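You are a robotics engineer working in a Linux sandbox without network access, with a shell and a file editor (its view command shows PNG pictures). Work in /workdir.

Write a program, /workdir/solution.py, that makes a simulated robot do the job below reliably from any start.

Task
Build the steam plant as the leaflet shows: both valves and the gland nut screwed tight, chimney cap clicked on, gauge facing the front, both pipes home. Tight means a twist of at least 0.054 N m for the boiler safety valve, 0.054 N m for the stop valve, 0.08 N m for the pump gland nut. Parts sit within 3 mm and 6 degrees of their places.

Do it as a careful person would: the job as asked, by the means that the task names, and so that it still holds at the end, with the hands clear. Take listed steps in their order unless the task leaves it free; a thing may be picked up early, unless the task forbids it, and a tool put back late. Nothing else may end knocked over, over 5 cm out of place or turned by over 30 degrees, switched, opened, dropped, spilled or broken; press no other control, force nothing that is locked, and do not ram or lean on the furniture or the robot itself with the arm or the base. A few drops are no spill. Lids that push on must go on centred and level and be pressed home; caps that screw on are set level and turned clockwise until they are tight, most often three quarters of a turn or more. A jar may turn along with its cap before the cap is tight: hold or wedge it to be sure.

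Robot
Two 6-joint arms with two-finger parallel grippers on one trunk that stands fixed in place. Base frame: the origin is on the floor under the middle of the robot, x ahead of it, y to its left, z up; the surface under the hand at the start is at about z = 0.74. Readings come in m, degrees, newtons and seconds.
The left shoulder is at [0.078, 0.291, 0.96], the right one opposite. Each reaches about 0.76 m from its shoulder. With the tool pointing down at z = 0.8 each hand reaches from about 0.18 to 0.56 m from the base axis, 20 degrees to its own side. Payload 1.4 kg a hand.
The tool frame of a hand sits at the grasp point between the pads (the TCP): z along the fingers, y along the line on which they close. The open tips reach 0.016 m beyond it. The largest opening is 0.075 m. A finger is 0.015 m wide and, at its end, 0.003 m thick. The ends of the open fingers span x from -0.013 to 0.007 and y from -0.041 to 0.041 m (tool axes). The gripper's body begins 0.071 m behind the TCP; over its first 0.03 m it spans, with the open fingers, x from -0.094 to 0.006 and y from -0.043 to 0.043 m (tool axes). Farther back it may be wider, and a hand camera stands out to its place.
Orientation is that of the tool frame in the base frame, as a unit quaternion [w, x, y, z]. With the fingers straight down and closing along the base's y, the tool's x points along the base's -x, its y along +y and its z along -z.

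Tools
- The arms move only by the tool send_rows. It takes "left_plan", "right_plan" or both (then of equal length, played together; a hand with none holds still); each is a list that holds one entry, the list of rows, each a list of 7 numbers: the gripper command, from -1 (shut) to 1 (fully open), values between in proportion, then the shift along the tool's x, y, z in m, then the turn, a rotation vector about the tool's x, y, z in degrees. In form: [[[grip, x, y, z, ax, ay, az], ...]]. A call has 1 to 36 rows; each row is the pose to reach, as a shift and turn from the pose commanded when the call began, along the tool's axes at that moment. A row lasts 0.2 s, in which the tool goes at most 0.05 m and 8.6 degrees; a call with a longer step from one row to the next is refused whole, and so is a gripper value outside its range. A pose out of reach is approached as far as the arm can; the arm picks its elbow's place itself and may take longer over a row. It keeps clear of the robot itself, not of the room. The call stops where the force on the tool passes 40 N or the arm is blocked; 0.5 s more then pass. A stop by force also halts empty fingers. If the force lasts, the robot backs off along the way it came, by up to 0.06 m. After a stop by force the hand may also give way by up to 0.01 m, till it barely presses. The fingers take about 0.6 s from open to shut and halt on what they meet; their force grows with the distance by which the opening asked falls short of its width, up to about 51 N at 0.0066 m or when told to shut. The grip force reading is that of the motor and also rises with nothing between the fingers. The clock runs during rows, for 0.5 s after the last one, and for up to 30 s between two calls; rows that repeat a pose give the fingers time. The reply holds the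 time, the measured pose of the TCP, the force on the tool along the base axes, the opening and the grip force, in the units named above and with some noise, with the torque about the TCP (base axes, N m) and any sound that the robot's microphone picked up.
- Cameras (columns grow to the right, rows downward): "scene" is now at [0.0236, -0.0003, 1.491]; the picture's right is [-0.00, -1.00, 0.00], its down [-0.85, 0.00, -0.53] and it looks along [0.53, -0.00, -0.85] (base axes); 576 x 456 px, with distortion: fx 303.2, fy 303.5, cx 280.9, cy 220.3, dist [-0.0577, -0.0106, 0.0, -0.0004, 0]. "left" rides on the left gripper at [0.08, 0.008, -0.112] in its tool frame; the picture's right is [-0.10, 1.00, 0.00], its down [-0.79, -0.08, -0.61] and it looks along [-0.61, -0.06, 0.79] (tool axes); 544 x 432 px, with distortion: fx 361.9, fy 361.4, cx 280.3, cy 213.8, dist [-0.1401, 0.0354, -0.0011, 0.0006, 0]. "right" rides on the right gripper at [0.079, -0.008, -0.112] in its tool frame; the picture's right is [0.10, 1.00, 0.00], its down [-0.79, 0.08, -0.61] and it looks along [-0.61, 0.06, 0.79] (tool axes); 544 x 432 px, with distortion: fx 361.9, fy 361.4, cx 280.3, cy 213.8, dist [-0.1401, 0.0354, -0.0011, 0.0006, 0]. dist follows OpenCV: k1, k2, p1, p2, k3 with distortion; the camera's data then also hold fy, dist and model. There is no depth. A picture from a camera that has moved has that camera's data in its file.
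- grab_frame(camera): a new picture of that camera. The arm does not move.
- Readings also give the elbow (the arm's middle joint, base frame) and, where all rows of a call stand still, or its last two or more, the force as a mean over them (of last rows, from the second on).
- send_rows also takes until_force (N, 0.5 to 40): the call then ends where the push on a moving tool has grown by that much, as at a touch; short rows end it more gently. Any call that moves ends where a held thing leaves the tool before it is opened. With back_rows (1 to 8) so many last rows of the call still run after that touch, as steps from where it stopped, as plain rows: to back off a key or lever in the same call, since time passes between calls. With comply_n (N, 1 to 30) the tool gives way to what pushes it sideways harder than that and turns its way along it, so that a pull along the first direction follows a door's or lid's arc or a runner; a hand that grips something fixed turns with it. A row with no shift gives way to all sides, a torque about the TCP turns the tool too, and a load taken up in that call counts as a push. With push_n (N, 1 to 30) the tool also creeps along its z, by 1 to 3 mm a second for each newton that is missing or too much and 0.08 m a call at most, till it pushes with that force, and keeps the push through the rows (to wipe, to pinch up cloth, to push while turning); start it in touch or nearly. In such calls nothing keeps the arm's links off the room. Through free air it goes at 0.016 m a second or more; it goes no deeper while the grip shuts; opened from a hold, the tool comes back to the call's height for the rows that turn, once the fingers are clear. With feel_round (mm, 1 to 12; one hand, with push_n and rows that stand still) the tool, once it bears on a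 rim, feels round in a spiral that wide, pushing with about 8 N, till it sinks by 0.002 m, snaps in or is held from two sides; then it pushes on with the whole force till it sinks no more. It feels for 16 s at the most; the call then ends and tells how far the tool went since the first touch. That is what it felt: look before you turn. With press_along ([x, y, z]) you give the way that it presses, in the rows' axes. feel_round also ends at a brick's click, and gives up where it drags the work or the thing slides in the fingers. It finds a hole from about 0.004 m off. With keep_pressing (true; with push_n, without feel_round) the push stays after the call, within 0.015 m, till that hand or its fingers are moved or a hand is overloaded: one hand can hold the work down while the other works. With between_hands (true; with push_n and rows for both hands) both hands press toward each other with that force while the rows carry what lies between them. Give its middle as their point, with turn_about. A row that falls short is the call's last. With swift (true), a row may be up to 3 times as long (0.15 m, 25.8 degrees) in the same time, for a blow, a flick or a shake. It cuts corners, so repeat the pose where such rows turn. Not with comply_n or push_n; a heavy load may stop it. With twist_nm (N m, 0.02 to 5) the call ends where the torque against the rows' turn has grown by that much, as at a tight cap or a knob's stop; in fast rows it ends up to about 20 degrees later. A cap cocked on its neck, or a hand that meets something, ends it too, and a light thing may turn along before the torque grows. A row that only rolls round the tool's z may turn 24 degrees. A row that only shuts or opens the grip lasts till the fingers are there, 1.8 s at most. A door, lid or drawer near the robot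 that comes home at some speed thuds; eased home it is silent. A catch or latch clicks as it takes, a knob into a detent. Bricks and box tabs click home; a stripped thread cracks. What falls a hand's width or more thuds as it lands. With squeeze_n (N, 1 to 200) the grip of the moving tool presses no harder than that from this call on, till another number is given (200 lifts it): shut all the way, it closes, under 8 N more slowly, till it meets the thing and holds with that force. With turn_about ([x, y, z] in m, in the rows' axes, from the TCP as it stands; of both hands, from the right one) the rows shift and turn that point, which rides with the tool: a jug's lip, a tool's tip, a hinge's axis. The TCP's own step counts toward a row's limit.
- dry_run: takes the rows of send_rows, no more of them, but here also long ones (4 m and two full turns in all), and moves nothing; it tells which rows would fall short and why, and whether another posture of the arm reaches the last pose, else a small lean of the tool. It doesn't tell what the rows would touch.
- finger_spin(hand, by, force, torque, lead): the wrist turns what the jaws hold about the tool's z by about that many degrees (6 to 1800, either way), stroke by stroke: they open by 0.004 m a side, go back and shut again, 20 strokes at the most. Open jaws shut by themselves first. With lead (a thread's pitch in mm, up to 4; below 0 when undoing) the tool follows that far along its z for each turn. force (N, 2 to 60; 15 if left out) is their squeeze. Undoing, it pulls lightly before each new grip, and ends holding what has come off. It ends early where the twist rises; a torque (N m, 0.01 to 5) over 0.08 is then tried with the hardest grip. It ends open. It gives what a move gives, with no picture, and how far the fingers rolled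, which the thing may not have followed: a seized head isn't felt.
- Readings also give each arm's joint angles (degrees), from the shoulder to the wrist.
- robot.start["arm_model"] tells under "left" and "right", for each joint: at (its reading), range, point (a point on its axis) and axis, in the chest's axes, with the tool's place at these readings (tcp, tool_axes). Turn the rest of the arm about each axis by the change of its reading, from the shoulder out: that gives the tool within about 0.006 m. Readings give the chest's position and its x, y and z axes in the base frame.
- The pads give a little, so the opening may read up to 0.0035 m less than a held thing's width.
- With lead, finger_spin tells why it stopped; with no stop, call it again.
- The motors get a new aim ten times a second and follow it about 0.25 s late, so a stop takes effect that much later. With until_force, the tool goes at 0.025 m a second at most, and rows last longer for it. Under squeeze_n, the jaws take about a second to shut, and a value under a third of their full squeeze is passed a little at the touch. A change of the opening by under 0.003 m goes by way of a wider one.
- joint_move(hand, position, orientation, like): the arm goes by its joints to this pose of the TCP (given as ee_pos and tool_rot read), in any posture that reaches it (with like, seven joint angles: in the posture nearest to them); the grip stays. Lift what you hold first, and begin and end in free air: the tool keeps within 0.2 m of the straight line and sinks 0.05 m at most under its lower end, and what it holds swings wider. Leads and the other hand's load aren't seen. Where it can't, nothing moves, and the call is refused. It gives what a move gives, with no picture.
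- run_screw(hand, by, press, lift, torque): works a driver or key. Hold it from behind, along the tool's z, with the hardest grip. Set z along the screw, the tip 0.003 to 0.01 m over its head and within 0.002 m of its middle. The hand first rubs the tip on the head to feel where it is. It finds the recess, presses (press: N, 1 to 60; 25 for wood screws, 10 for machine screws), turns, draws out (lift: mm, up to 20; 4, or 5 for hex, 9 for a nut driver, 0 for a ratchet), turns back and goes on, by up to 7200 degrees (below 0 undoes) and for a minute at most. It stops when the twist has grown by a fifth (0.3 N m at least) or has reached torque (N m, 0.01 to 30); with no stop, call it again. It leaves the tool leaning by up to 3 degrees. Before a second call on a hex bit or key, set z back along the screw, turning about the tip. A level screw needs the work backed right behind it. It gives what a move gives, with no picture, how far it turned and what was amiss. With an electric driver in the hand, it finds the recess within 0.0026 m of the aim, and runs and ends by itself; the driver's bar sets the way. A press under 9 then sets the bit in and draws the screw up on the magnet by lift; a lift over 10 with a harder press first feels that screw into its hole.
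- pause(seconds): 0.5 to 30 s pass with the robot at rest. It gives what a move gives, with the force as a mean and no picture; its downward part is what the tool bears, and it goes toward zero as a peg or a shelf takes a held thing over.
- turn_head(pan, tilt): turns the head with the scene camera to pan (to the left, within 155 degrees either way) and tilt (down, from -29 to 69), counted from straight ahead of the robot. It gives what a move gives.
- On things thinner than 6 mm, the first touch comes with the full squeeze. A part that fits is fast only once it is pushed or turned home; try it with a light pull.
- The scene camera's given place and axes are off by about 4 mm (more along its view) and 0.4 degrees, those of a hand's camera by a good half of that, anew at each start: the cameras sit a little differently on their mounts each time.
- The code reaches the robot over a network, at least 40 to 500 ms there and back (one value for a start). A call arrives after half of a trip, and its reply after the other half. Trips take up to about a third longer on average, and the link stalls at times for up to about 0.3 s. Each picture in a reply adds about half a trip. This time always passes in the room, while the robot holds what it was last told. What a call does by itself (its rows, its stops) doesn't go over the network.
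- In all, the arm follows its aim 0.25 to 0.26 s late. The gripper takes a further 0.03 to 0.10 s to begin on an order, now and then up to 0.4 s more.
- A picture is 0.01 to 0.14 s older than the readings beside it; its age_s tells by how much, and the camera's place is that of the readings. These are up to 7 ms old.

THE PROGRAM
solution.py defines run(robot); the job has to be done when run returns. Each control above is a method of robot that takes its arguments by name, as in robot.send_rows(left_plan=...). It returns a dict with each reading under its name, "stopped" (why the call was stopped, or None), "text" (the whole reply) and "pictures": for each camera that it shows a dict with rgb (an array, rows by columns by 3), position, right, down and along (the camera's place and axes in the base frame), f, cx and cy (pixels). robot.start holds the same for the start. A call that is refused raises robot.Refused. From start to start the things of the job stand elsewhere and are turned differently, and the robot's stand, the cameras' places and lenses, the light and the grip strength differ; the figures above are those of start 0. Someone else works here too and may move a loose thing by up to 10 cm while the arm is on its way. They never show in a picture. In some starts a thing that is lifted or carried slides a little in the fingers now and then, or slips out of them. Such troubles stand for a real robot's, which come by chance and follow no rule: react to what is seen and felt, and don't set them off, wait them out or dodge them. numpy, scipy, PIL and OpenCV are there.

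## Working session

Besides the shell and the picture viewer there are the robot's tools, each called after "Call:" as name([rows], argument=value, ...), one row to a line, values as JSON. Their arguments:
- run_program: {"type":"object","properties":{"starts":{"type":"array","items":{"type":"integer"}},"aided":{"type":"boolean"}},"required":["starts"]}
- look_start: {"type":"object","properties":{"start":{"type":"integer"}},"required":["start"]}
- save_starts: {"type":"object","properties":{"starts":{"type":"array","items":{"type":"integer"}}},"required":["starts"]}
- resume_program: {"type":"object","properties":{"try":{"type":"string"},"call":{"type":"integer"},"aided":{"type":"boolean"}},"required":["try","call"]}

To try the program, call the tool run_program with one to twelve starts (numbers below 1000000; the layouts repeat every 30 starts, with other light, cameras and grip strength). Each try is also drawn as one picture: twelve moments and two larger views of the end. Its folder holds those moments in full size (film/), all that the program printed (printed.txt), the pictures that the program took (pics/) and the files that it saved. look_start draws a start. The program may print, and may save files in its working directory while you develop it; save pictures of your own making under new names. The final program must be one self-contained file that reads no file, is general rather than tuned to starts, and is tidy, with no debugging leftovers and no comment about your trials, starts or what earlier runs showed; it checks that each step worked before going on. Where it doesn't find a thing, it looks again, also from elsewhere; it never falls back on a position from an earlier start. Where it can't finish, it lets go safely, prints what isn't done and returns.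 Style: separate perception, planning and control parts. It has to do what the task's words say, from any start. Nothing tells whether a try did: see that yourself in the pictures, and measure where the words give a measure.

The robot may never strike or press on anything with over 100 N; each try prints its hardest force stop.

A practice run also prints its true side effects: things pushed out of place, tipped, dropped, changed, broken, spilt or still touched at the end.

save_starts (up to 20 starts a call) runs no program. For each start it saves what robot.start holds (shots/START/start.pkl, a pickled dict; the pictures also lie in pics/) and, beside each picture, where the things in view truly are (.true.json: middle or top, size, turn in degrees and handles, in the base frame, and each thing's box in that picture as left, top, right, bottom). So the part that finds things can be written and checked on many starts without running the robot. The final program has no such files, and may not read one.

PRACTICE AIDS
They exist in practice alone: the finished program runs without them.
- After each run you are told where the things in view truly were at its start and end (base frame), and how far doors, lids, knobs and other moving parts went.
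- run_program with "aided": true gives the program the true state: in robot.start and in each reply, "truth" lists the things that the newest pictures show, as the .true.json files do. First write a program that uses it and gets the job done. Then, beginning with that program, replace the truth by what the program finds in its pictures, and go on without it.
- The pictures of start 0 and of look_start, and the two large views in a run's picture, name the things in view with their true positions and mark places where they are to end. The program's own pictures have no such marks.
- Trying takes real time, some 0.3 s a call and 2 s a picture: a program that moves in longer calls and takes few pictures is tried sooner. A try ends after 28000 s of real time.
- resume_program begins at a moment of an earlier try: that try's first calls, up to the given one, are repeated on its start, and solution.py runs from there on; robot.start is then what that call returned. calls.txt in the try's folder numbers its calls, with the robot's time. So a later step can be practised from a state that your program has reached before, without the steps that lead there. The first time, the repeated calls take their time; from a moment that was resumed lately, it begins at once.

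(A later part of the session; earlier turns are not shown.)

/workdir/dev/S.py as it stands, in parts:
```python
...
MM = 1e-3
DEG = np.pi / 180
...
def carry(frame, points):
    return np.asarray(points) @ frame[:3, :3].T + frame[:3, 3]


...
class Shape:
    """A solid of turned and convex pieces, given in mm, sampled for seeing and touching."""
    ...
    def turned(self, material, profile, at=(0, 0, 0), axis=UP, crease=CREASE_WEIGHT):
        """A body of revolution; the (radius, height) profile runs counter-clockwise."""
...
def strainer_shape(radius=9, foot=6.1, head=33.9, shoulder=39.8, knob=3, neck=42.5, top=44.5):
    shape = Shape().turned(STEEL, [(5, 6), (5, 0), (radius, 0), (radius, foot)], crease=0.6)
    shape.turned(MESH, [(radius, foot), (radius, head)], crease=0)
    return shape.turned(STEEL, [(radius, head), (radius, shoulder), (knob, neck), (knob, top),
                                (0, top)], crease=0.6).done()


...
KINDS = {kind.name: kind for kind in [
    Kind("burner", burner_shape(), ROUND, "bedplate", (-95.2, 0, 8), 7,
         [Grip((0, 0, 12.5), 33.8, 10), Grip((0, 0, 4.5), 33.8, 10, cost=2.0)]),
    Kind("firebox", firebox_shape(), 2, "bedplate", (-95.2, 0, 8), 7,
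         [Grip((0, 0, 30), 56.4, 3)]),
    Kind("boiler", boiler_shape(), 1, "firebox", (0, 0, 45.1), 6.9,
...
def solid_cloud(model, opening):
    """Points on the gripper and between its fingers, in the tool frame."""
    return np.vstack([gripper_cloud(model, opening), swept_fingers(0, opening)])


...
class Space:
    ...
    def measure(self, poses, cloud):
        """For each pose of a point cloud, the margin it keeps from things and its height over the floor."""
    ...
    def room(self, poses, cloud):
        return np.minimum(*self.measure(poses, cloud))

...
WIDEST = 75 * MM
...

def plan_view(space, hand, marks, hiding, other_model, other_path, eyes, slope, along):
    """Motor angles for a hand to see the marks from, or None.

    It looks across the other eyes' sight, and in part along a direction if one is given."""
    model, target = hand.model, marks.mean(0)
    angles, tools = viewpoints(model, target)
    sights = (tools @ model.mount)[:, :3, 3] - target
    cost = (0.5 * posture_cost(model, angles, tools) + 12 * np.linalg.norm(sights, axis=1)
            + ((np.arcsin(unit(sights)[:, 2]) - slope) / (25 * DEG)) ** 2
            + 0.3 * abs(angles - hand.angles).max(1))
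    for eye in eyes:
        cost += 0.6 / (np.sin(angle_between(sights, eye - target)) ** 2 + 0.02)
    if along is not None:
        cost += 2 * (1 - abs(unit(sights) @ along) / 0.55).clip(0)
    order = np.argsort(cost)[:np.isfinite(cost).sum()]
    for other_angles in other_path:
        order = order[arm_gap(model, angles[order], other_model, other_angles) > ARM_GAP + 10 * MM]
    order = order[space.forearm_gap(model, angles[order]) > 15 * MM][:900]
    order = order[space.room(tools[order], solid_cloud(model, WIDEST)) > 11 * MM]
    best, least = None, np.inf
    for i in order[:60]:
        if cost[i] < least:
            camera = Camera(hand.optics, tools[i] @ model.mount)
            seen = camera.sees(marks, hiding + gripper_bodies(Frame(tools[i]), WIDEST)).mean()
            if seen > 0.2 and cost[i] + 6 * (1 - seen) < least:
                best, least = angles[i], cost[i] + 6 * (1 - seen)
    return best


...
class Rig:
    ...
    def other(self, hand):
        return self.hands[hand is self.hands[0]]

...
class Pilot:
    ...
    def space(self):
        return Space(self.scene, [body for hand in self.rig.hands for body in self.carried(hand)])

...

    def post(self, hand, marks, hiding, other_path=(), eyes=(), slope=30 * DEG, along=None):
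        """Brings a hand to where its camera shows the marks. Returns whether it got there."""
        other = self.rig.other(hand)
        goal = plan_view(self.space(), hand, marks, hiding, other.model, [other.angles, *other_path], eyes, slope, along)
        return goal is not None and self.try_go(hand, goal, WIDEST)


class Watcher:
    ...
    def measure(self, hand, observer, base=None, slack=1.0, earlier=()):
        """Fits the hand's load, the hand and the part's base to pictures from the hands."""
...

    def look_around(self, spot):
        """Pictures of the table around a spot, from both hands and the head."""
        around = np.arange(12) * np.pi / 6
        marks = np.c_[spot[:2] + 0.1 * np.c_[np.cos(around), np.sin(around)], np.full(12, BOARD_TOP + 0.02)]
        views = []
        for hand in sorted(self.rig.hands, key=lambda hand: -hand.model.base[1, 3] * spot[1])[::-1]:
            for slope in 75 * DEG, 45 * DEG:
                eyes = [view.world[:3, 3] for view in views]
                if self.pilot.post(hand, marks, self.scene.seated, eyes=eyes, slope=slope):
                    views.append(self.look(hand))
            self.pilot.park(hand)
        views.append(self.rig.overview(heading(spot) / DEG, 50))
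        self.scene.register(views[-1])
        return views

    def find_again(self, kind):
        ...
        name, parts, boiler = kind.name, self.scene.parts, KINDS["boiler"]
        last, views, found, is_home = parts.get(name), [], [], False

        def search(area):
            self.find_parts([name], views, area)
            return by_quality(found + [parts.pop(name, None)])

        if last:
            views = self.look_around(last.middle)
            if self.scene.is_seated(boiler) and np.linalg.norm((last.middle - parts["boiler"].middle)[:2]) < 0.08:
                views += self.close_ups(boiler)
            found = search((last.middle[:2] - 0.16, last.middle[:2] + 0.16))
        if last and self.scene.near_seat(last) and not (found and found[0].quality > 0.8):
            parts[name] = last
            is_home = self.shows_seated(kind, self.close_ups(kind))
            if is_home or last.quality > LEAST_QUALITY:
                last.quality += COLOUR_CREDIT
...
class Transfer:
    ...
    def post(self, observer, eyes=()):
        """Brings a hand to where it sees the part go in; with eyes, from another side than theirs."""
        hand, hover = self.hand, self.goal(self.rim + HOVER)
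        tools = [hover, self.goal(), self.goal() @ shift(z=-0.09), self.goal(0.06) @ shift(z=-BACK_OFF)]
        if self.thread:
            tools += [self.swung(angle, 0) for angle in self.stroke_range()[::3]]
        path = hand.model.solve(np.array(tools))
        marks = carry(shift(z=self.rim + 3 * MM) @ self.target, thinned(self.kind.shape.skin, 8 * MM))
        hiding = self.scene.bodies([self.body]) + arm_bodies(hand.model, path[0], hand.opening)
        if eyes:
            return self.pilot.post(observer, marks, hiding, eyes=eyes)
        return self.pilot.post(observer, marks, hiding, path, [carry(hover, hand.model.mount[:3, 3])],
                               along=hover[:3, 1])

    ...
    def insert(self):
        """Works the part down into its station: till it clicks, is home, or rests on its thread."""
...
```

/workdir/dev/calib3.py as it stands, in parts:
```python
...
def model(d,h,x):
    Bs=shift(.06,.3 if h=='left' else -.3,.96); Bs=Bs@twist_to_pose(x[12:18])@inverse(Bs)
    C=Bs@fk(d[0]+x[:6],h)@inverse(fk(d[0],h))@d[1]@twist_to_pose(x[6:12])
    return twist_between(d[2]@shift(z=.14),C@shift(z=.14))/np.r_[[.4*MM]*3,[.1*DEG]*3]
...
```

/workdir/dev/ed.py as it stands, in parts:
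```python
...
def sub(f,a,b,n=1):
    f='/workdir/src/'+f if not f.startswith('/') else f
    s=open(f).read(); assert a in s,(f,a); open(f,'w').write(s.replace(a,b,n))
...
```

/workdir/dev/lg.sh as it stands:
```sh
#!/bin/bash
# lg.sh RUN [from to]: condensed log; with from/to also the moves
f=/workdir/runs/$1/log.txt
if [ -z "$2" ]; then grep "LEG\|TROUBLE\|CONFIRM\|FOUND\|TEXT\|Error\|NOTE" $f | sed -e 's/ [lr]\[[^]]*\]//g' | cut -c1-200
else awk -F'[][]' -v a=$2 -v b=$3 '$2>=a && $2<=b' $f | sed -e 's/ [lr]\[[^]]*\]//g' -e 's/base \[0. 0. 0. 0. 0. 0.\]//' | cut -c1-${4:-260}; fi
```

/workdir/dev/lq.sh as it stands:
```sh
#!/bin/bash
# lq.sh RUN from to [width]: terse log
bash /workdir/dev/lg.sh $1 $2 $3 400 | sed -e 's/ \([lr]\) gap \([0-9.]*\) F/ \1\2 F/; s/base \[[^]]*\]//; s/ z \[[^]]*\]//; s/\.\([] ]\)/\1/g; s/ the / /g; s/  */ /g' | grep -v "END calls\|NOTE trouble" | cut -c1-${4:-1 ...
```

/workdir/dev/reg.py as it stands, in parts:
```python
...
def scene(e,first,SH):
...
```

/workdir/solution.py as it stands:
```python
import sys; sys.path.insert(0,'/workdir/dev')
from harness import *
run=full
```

```bash
cd /workdir && python3 - <<'E'
import sys; sys.path.insert(0,'/workdir/dev')
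from ed import *
sub('12_parts.py','''    shape = Shape().turned(STEEL, [(5, 6)''','''    shape = Shape(contrast=0.55).turned(STEEL, [(5, 6)''')
sub('36_sight.py','''def plan_view(space, hand, marks, hiding, other_model, other_path, eyes, slope, along):
    """Motor angles for a hand to see the marks from, or None.

    It looks across the other eyes' sight, and in part along a direction if one is given."""''','''def plan_view(space, hand, marks, hiding, other_model, other_path, eyes=(), slope=30 * DEG, along=None, headroom=0.0):
    """Motor angles for a hand to see the marks from, or None. It keeps the headroom over the floor.

    It looks across the other eyes' sight, and in part along a direction if one is given."""''')
sub('36_sight.py','''    order = order[space.room(tools[order], solid_cloud(model, WIDEST)) > 11 * MM]
''','''    margins, heights = space.measure(tools[order], solid_cloud(model, WIDEST))
    order = order[np.minimum(margins, heights - headroom) > 11 * MM]
''')
sub('42_pilot.py','''    def post(self, hand, marks, hiding, other_path=(), eyes=(), slope=30 * DEG, along=None):''','''    def post(self, hand, marks, hiding, other_path=(), **wishes):''')
sub('42_pilot.py','''[other.angles, *other_path], eyes, slope, along)''','''[other.angles, *other_path], **wishes)''')
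sub('44_skills.py','''        return self.pilot.post(observer, marks, hiding, path, [carry(hover, hand.model.mount[:3, 3])],''','''        return self.pilot.post(observer, marks, hiding, path, eyes=[carry(hover, hand.model.mount[:3, 3])],''')
sub('42_pilot.py','''    def look_around(self, spot):
        """Pictures of the table around a spot, from both hands and the head."""
        around = np.arange(12) * np.pi / 6
''','''    def look_around(self, body):
        """Pictures of the table around where a part was, from the head and from both hands, kept high over it."""
        spot, around = body.middle, np.arange(12) * np.pi / 6
''')
sub('42_pilot.py','''self.scene.seated, eyes=eyes, slope=slope):''','''self.scene.seated, eyes=eyes, slope=slope,
                                   headroom=2 * body.shape.radius):''')
sub('42_pilot.py','''self.look_around(last.middle)''','''self.look_around(last)''')
E
python3 dev/build.py; dev/py -c "
from S import *
print({n:round(k.shape.radius*1e3) for n,k in KINDS.items()})" 2>/dev/null || (echo "from S import *
print({n:round(k.shape.radius*1e3) for n,k in KINDS.items()})" > /tmp/q6.py; dev/py /tmp/q6.py); bash dev/lq.sh 031_start151 1030 1062 190
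```

```text
{'burner': 19, 'firebox': 50, 'boiler': 68, 'safety valve': 16, 'stop valve': 16, 'gauge': 28, 'chimney': 38, 'cap': 14, 'tank': 51, 'pump': 46, 'strainer': 24, 'gland nut': 14, 'lid': 26, 'ram': 43, 'wide pipe': 39, 'narrow pipe': 30}
[1030] measure gland nut q 0.82 in hand [-0 0.2 -0.4] [0.1 0.8 -0.3] [0.69, 0.75] r23.0 F[3 1 -0] off[-0.2 -2.6 17.6] rot[-1.3 0.6 -0.2] TRUE [0.569, -0.044, 0.849] yaw -51.0 tilt 1
[1031] 2 r23.0 F[-4 -1 -1] off[-2 -0.3 10.5] rot[-0.4 0.6 0.3] 
[1032] 2 r23.0 F[-2 -1 0] off[0.5 0.9 10.7] rot[0 -0.1 0.2] 
[1033] 3 r23.0 F[3 1 1] off[0.3 -0.5 4.4] rot[-0.1 -0.3 0] 
[1034] 20 r23.0 F[1 0 3] off[-0.4 -0.5 3.5] rot[-0 -0.1 0.4] 
[1036] measure gland nut q 0.78 in hand [0.1 -0 -0.2] [-0.2 0.2 0.3] [0.65, 0.73] r23.0 F[1 0 3] off[-0.2 -0.1 3.1] rot[-0.1 0.7 0.5] TRUE [0.569, -0.042, 0.834] yaw -50.0 tilt 1
[1037] 1 r23.4 F[-2 -0 1] off[0.6 0.1 3.3] rot[0 0.8 0.4] 
[1038] 8 r23.4 F[-3 -3 -0] off[0.9 1 3.3] rot[0.7 0.9 -55.1] 
[1038] stroke 56 gap 3.00 torque [-0.04 -0.06 0.05] lag [0.07 0.66 0.25 1.09 -0.56 -0.4] 
[1039] 2 r23.4 F[4 2 2] off[1.4 1.3 3.9] rot[0.8 0.7 -55.2] 
[1040] 1 r35.4 F[3 2 1] off[-0.2 0.7 1.8] rot[0.6 0.8 -55.1] 
[1041] 12 r35.4 F[3 1 0] off[-1.6 -1.6 1.5] rot[-1 0.6 23.7] 
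[1043] 2 r35.4 F[7 3 0] off[3.1 -1.7 4.2] rot[-1.4 -0.1 23.7]
[1044] 2 r35.4 F[1 -0 -0] off[-0.9 -1.2 0.3] rot[-1.5 0.7 23.9] 
[1045] 2 r35.4 F[-0 -1 -1] off[-1.9 -2.2 0.3] rot[-1.5 1 23.9] 
[1046] 2 r35.4 F[1 -0 -0] off[-1.5 -2.1 1.6] rot[-1.4 0.9 23.9] 
[1047] 2 r35.4 F[-0 0 -1] off[0.9 -0.6 6.7] rot[-1.3 0.4 23.9] 
[1047] TROUBLE jaws do not get back to gland nut TRUE [0.569, -0.041, 0.834] yaw -106.0 tilt 0 
[1048] 2 r35.4 F[2 1 -1] off[0.5 -0.4 5.3] rot[-1.3 0.4 24] 
[1049] 1 r35.4 F[2 1 0] tcp-part[0.9 1.1 2.2] 
[1050] 3 r35.4 F[3 1 -0] tcp-part[-5.9 -14 27.8] 
[1051] 3 r35.4 F[2 1 -1] tcp-part[-18.3 -42.2 81] 
[1052] 8 l74.6 F[0 1 1] 
[1054] 5 r75.0 F[1 -1 0] tcp-part[-35.4 7.8 59.4]
[1056] 9 l74.6 F[-0 0 2]
[1058] 7 r75.0 F[1 -1 1] tcp-part[-48.2 -29.7 -7.5]
[1059] CONFIRM firebox True q 0.77 base q [0.88, 0.83, 0.91, 0.81] [0.2 -0.2 -0.1 0 -0.1 -0.7] TRUE [0.569, 0.065, 0.783] yaw 90.0 tilt 0
[1059] CONFIRM boiler True q 0.74 base q [0.76, 0.7, 0.73, 0.79] [0.1 -0.3 0.3 -0.2 0.1 -1] TRUE [0.569, 0.056, 0.852] yaw -91.0 tilt 0 
[1059] CONFIRM safety valve True q 0.73 base q [0.68, 0.7, 0.67, 0.64] [0 0.7 0 0.5 0.4 0] TRUE [0.569, 0.084, 0.909] yaw 130.0 tilt 0 
[1059] CONFIRM stop valve True q 0.71 base q [0.68, 0.7, 0.67, 0.64] [-0.2 -0.7 0.3 -0.5 -0 -0] TRUE [0.569, 0.045, 0.908] yaw -85.0 tilt 0 
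[1059] CONFIRM gauge True q 0.73 base q [0.68, 0.7, 0.67, 0.64] [-0.4 -0.4 0.1 -0.5 -0.4 -1.3] TRUE [0.532, 0.066, 0.897] yaw -91.0 tilt 0 
[1059] CONFIRM chimney True q 0.85 base q [0.68, 0.7, 0.67, 0.64] [0.3 -0.1 0 -0.3 -0.2 -0] TRUE [0.569, 0.065, 0.927] yaw -120.0 tilt 0 
[1059] CONFIRM cap True q 0.61 base q [0.82, 0.82, 0.93, 0.78] [0.4 0.1 -0.5 0 0.2 -0] TRUE [0.569, 0.065, 0.964] yaw -135.0 tilt 0 
[1059] CONFIRM tank True q 0.73 base q [0.88, 0.84, 0.91, 0.81] [0.2 -0.5 -0.3 -0.4 -0.1 -0.2] TRUE [0.57, -0.121, 0.788] yaw -90.0 tilt 0 
[1059] CONFIRM pump True q 0.69 base q [0.88, 0.84, 0.91, 0.81] [0 -0.6 0.2 -0.2 0.2 -0.8] TRUE [0.569, -0.041, 0.793] yaw -91.0 tilt 0 
[1059] NOTE review [] 
[1059] === LEG gland nut right final pick 40@14 put 40@75 width 23 
[1060] 10 r35.0 F[-7 -0 -1] tcp-part[-16.5 -56.6 67.6] 
[1061] sight gland nut q 0.75 moved [0.4 -1.7 0.8]
[1062] 3 r35.0 F[-4 -1 -1] tcp-part[-6.6 -18.3 22.1] 
```

```bash
cd /workdir && bash dev/lq.sh 031_start156 765 803 200 | grep -v "^\[[0-9]*\] [23] "; bash dev/lq.sh 031_start166 144 152 200;  bash dev/lg.sh 031_start165 356 390 | cut -c1-200
```

```text
[765] 20 l4.6 F[4 -2 2] off[0.1 -2.6 2.2] rot[-0.2 0.6 0.3] 
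[766] 10 l4.6 F[-1 -0 3] off[-0.5 -3.2 0.7] rot[-0.6 0.1 -0.1] 
[769] measure wide pipe q 0.57 in hand [0.5 -0.1 -0.2] [-0.7 -0.9 -1] [0.65, 0.9] l4.6 F[-2 1 1] off[1 -4 1.7] rot[-1.8 -0.8 0.8] TRUE [0.52, 0.053, 0.841] yaw -89.0 tilt 1
[770] 10 l4.6 F[-2 0 4] off[-0.1 -3.9 1.1] rot[-1 0.1 0] 
[773] measure wide pipe q 0.62 in hand [0.7 -0 -0.2] [-0.5 0.1 -0.3] [0.62, 0.91] l4.6 F[-3 2 2] off[1 -3.1 2.4] rot[-0.8 -0.7 0.4] TRUE [0.52, 0.053, 0.841] yaw -90.0 tilt 2
[774] 10 l4.6 F[-5 4 2] off[0.7 -2 1.1] rot[-0.6 0 0.1] 
[777] measure wide pipe q 0.59 in hand [0.2 -0.3 -0.3] [-0.3 0.2 -0.3] [0.62, 0.9] l4.6 F[4 -4 3] off[0.9 -3.1 2.9] rot[-0.4 -0.5 0.3] TRUE [0.52, 0.052, 0.842] yaw -90.0 tilt 3
[778] 10 l4.6 F[-4 4 4] off[0.3 -1.7 1] rot[-0.5 -0 0.1] 
[781] measure wide pipe q 0.67 in hand [0.3 -0.1 0.1] [0.3 0.7 1] [0.67, 0.9] l4.6 F[-1 2 -1] off[0.4 -1.8 2.9] rot[0.5 0 -0.8] TRUE [0.52, 0.052, 0.841] yaw -90.0 tilt 3
[782] 10 l4.6 F[-2 2 4] off[0.1 -1 1.5] rot[-0.2 0 0] 
[785] measure wide pipe q 0.69 in hand [-0 -0.1 -0.1] [-0.2 0.2 0.8] [0.61, 0.9] l4.6 F[-6 5 1] off[0.5 -1.8 2.7] rot[0.4 -0.3 -0.7] TRUE [0.52, 0.052, 0.841] yaw -90.0 tilt 2
[786] 10 l4.6 F[-1 2 5] off[0.2 -1 1.5] rot[-0.2 0 0] 
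[789] measure wide pipe q 0.64 in hand [-0.2 0.4 -0.1] [-0.5 -0.9 -0.8] [0.56, 0.9] l4.6 F[-3 3 -0] off[1.2 -2.6 2.7] rot[-1.1 -0.6 0.6] TRUE [0.52, 0.053, 0.841] yaw -89.0 tilt 2
[790] 10 l4.6 F[-2 1 5] off[1.4 -2.4 1.6] rot[-0.6 0.1 -0] 
[793] measure wide pipe q 0.69 in hand [0.3 -0.2 0.2] [0.5 0.6 0.8] [0.61, 0.91] l4.6 F[-0 1 -0] off[0.9 -1.7 2.7] rot[0.2 0.2 -0.5] TRUE [0.521, 0.053, 0.841] yaw -89.0 tilt 3
[794] 10 l4.6 F[-2 1 4] off[0.3 -0.5 1.1] rot[-0.3 0 -0.2] 
[797] measure wide pipe q 0.65 in hand [-0.1 0.2 -0.1] [-0.4 -0.6 -1.2] [0.59, 0.9] l4.6 F[3 -2 0] off[0.9 -2.9 2.9] rot[-1 -0.5 1.1] TRUE [0.52, 0.052, 0.841] yaw -89.0 tilt 2
[798] 10 l4.6 F[2 -2 6] off[0.7 -2.1 1.6] rot[-0.6 -0.1 -0.1] 
[801] measure wide pipe q 0.70 in hand [0.1 -0.2 0.2] [0.5 0.6 1] [0.64, 0.9] l4.6 F[-5 4 0] off[0.3 -1.5 2.7] rot[0.3 0.3 -0.8] TRUE [0.52, 0.053, 0.841] yaw -90.0 tilt 3
[801] TROUBLE wide pipe does not go in TRUE [0.52, 0.053, 0.841] yaw -90.0 tilt 3 
[803] 8 r75.0 F[2 1 -0] 
[144] 2 l67.9 F[-6 4 -1] tcp-part[0.5 2 35.8] 
[146] CONFIRM boiler True q 0.69 base q [0.78, 0.89] [0.5 0.4 0.6 -0.1 0.3 -0.2] TRUE [0.47, 0.056, 0.852] yaw -91.0 tilt 0
[146] === LEG safety valve left final pick 20@-6 put 20@-30 width 16 
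[147] 18 r74.9 F[0 -1 -1] 
[147] TROUBLE no clear path for left arm TRUE [0.405, 0.17, 0.767] yaw -90.0 tilt 0 
[147] === LEG safety valve left final pick 20@-36 put 20@-15 width 16 
[148] 2 r74.9 F[-1 -0 0] 
[148] TROUBLE no clear path for left arm TRUE [0.405, 0.17, 0.767] yaw -90.0 tilt 0 
[148] === LEG safety valve left final pick 20@-66 put 20@-15 width 16 
[149] 2 r74.9 F[-0 1 -2] 
[149] TROUBLE no clear path for left arm TRUE [0.405, 0.17, 0.767] yaw -90.0 tilt 0 
[149] === LEG safety valve left final pick 20@24 put 20@-15 width 16 
[150] 2 r74.9 F[-0 1 -1] 
[151] 25 l67.9 F[-2 0 0] tcp-part[-27.7 -14.3 84] 
[151] NOTE late jaws 
[152] 1 l28.1 F[0 -0 0] tcp-part[-29.4 -12.9 81.2] 
[356] CONFIRM stop valve True q 0.77 base q [0.61, 0.78] [0.6 -0.1 0.2 0.6 -1.4 -0.] TRUE [0.469, 0.095, 0.908] yaw -54.0 tilt 0 z [0.893, 0.922]
[356] END calls 356 pics 89 sim 653s real 1186s waiting 914s cpu 104s 
[356] === LEG gauge left [0.3 0.3 0.76] pick 11@153 put 10@-75 width 31 
[357] 19 r gap 75.0 F[1. -1. 1.] 
[358] 9 l gap 42.9 F[1. -0. 1.] tcp-part[16.2 -7.5 90.4] 
[359] sight gauge q 0.93 moved [0.1 -0.1 -0.1]
[359] TROUBLE the gauge lies otherwise than planned TRUE [0.357, 0.042, 0.756] yaw 16.0 tilt 90 z [0.749, 0.763] 
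[359] END calls 359 pics 90 sim 665s real 1202s waiting 923s cpu 110s 
[359] NOTE trouble: the gauge lies otherwise than planned 
[359] === LEG gauge right [0.33 0.09 0.75] pick 28@147 put 69@83 width 31 
[360] 18 l gap 42.9 F[1. 0. 0.] 
[361] 16 r gap 42.9 F[-4. -3. -0.] tcp-part[10.5 -6.5 86.8] 
[362] sight gauge q 0.82 moved [0.2 0. 0.]
[362] TROUBLE the gauge lies otherwise than planned TRUE [0.357, 0.042, 0.756] yaw 16.0 tilt 90 z [0.749, 0.763] 
[362] END calls 362 pics 91 sim 677s real 1214s waiting 932s cpu 113s 
[362] NOTE trouble: the gauge lies otherwise than planned 
[362] === LEG gauge right [0.35 -0.25 0.76] pick 1@-34 put 0@-90 width 12 
[363] 20 r gap 24.0 F[-4. -6. 0.] tcp-part[-1.7 0.5 89.4] 
[364] sight gauge q 0.96 moved [0.2 0. -0.6]
[365] 3 r gap 24.0 F[0. 1. -0.] tcp-part[-0.2 -0.4 29.] 
[366] sight gauge q 0.96 moved [0. 0. -0.1]
[367] 2 r gap 24.0 F[-3. -3. 0.] tcp-part[1.1 0.1 19.6] 
[368] 2 r gap 24.0 F[-0. -0. 0.] tcp-part[-0.7 0.1 6.4] 
[369] 2 r gap 24.0 F[-1. -2. 0.] tcp-part[-0. -0.2 -0.5] 
[370] 1 r gap 11.4 F[-0. -0. 1.] tcp-part[-0.1 -0.2 -0.2] 
[371] 3 r gap 11.4 F[2. 2. -2.] off[-5.7 320.9 11.4] rot[-1.1 1.4 14.3] 
[372] 2 l gap 42.9 F[2. 1. 2.] 
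[373] 16 r gap 11.4 F[1. 1. -0.] off[0.6 -0.8 14.6] rot[-0. 0. -0.2] 
[374] 20 l gap 74.7 F[-2. 4. 0.] 
[376] measure gauge q 0.69 in hand [2. 0.4 -0.1] [-0.2 -0.2 -0.7] base r gap 11.4 F[-0. 1. 0.] off[-0.3 -2.3 14.9] rot[0.1 0.6 0.7] TRUE [0.355, -0.281, 0.771] yaw -1.0 tilt 91 z [0.763, 0.779]
[377] 14 r gap 11.4 F[0. -0. 0.] off[0.2 -0.2 1.6] rot[0.2 -0. 0.2] 
[378] 2 r gap 11.4 F[0. 1. -1.] off[0.1 -0.1 1.6] rot[0.3 0. 0.1] 
[379] 1 r gap 23.4 F[0. -0. 0.] tcp-part[0.4 1.8 -0.6] 
[380] 3 r gap 23.4 F[-0. -1. -2.] tcp-part[-0.1 1.9 29.5] 
[381] 3 r gap 23.4 F[0. 0. -2.] tcp-part[-0.3 0.5 89.1] 
[381] END calls 381 pics 95 sim 716s real 1260s waiting 971s cpu 120s 
[381] === LEG gauge right [0.33 0.09 0.75] pick 40@90 put 50@60 width 31 
[382] 25 r gap 43.2 F[1. -1. -0.] tcp-part[-1.1 -56.8 68.4] 
[383] sight gauge q 0.84 moved [1.9 0.9 -2.4]
[383] TROUBLE the gauge lies otherwise than planned TRUE [0.357, -0.279, 0.756] yaw -1.0 tilt 90 z [0.749, 0.763] 
[383] END calls 383 pics 96 sim 723s real 1267s waiting 976s cpu 122s 
[383] NOTE trouble: the gauge lies otherwise than planned 
[383] === LEG gauge right [0.33 0.09 0.75] pick 29@89 put 60@75 width 31 
[384] 3 r gap 43.2 F[1. -1. -0.] tcp-part[-1.3 -43.7 79.] 
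[385] sight gauge q 0.85 moved [0.1 0.2 -0.5]
[386] 4 r gap 43.2 F[-0. -0. 0.] tcp-part[-0.3 -14.1 25.8] 
[387] sight gauge q 0.73 moved [0.2 -0.1 0.6]
[387] TROUBLE the gauge lies otherwise than planned TRUE [0.357, -0.279, 0.756] yaw -1.0 tilt 90 z [0.749, 0.763] 
[387] END calls 387 pics 98 sim 729s real 1278s waiting 982s cpu 126s 
[387] NOTE trouble: the gauge lies otherwise than planned 
[387] === LEG gauge right [0.33 0.09 0.75] pick 40@88 put 50@60 width 31 
[388] 4 r gap 43.2 F[-2. 3. 1.] tcp-part[-2.7 -59.7 67.6] 
[389] sight gauge q 0.78 moved [0. 0. -0.5]
[390] 4 r gap 43.2 F[0. -1. 1.] tcp-part[-2.1 -19.5 23.4] 
```

```bash
cd /workdir && wc -l src/*.py && cat dev/build.py && df -h . | tail -1 && ls runs | tail -15
```

```text
   129 src/00_geometry.py
   193 src/10_shape.py
   198 src/12_parts.py
    33 src/14_hand_shape.py
   149 src/16_kinds.py
   291 src/20_fit.py
    76 src/24_colour.py
   281 src/26_scene.py
   315 src/28_search.py
   157 src/30_arm.py
   198 src/32_space.py
   274 src/34_route.py
    66 src/36_sight.py
   273 src/40_hand.py
   330 src/42_pilot.py
   393 src/44_skills.py
   162 src/50_job.py
  3518 total
import glob,sys
def source(skip=()):
    return '\n'.join(open(f).read().rstrip('\n')+'\n' for f in sorted(glob.glob('/workdir/src/*.py')))
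if __name__=='__main__':
    open('/workdir/dev/S.py','w').write(source())
    if len(sys.argv)>1: open('/workdir/solution.py','w').write(source())
/dev/vda        252G   35G   47G  43% /
030_start94
030_start97
030_start98
031_start151
031_start152
031_start156
031_start163
031_start164
031_start165
031_start166
031_start167
031_start168
031_start169
031_start170
031_start171
```

```bash
cd /workdir && cat src/50_job.py
```

```text
# =============================================================================
# The job
# =============================================================================

MOST_LEGS, MOST_DEAD_ENDS, MOST_REPAIRS = 14, 3, 6


def first_look(rig):
    """Parks the arms out of the head's sight and finds the board."""
    for hand in rig.hands:
        hand.find_mount()
        hand.travel([posture(hand, PARK)], opening=0)
    for pan, tilt in (0, 54), (10, 46), (-10, 62):
        scene = Scene.from_overview(rig.overview(pan, tilt))
        if scene:
            return scene
    raise Trouble("the bedplate was not found")


@contextlib.contextmanager
def tolerated():
    """Reports trouble in a step that the job can go on without."""
    try:
        yield
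    except Trouble as trouble:
        print(f"trouble: {trouble}")


class Builder:
    """Fits the parts in the leaflet's order, and gets over what goes wrong on the way."""

    def __init__(self, rig):
        self.rig, self.scene = rig, first_look(rig)
        self.pilot = Pilot(rig, self.scene)
        self.watcher = Watcher(self.pilot)
        self.fitted, self.doubtful = set(), []

    def router(self, kind, barred=()):
        return Router(self.scene, self.rig.hands, kind, barred)

    def carry_out(self, kind, leg, barred):
        """Makes a transfer. If it fails, the hand draws back and the grasp is barred."""
        transfer = Transfer(self.watcher, kind, leg)
        try:
            transfer.run()
        except Trouble as trouble:
            self.rig.has_knocked |= transfer.has_touched
            if transfer.attempted is not None:
                barred.append((leg.hand, transfer.attempted))
            with tolerated():
                transfer.abandon(isinstance(trouble, Lost))
            raise

    def lay_down(self):
        """Empties the hands onto the board."""
        for body in [hand.load for hand in self.rig.hands if hand.load]:
            kind, barred = KINDS[body.name], []
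            for _ in range(3):
                leg = body.parent and self.router(kind, barred).way_down(body)
                with tolerated():
                    if leg:
                        self.carry_out(kind, leg, barred)

    def early_leg(self, kind, barred):
        """A transfer that moves a part aside now, if the plant will stand in the way when its turn comes."""
        self.lay_down()
        body, future = self.scene.parts[kind.name], self.scene.foreseen(kind)
        late = Router(future, self.rig.hands, kind).first_leg(future.parts[kind.name])
        if late and late.cost < 3 * TRANSFER_COST or self.scene.near_seat(body):
            return None
        early = self.router(kind, barred).first_leg(body, future)
        return early if early and (not late or early.cost < late.cost - 1.5) else None

    def next_leg(self, kind, barred):
        """The next transfer on a part's way to its seat; none while an earlier part is off its own."""
        if self.rig.has_knocked:
            self.watcher.review(self.doubtful)
        if self.missing()[0] != kind.name:
            return None
        leg = self.router(kind, barred).first_leg(self.scene.parts[kind.name])
        if leg is None:
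            raise Lost(f"there is no way to take the {kind.name} to its seat")
        return leg

    def work_on(self, kind, choose):
        """Makes the transfers that are chosen for a part, and finds it again when it is lost."""
        barred, dead_ends, lost, dropped = [], 0, kind.name not in self.scene.parts, False
        for _ in range(MOST_LEGS):
            leg = None
            try:
                if lost:
                    self.lay_down()
                    self.watcher.find_again(kind)
                if dropped:
                    self.prepare()
                lost = dropped = False
                leg = not self.scene.is_seated(kind) and choose(kind, barred)
                if not leg:
                    return
                self.carry_out(kind, leg, barred)
            except Trouble as trouble:
                print(f"trouble: {trouble}")
                lost, dropped = lost or isinstance(trouble, (Lost, Unseen)), dropped or isinstance(trouble, Dropped)
                dead_ends += leg is None
            if dead_ends == MOST_DEAD_ENDS:
                return

    def prepare(self):
        """Finds the loose parts, and moves aside those that could not be reached later."""
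        self.watcher.take_stock()
        for kind in KINDS.values():
            self.work_on(kind, self.early_leg)
            self.lay_down()

    def fit(self, kind):
        """Fits a part, or puts one right that has been disturbed."""
        is_repair = kind.name in self.fitted
        self.lay_down()
        if not (is_repair and self.watcher.confirm(kind, []) or self.scene.is_pinned(kind)):
            self.work_on(kind, self.next_leg)
        if self.scene.is_seated(kind):
            self.fitted.add(kind.name)
            self.rig.has_knocked |= is_repair
        elif self.missing()[0] == kind.name:
            self.lay_down()
            body = self.scene.parts.get(kind.name)
            if not (is_repair and body and self.scene.near_seat(body)):
                raise Trouble(f"the {kind.name} could not be fitted")
            self.scene.attach(kind)
            self.doubtful.append(kind.name)

    def build(self):
        """Fits the first part that is missing, till a last look finds none."""
        self.prepare()
        for _ in range(len(KINDS) + 2 * MOST_REPAIRS):
            if not self.missing():
                self.watcher.review(self.doubtful)
            if not self.missing():
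                return
            self.fit(KINDS[self.missing()[0]])

    def finish(self):
        """Lets go, draws the arms back and returns the parts that are not surely fitted."""
        self.lay_down()
        for hand in self.rig.hands:
            with tolerated():
                self.pilot.park(hand)
        return self.doubtful + self.missing()

    def missing(self):
        return [name for name, kind in KINDS.items() if not self.scene.is_seated(kind)]


def run(robot):
    missing = list(KINDS)
    with tolerated():
        builder = Builder(Rig(robot))
        with tolerated():
            builder.build()
        missing = builder.finish()
    print(f"not fitted: {', '.join(missing)}" if missing else "the steam plant is built")
```

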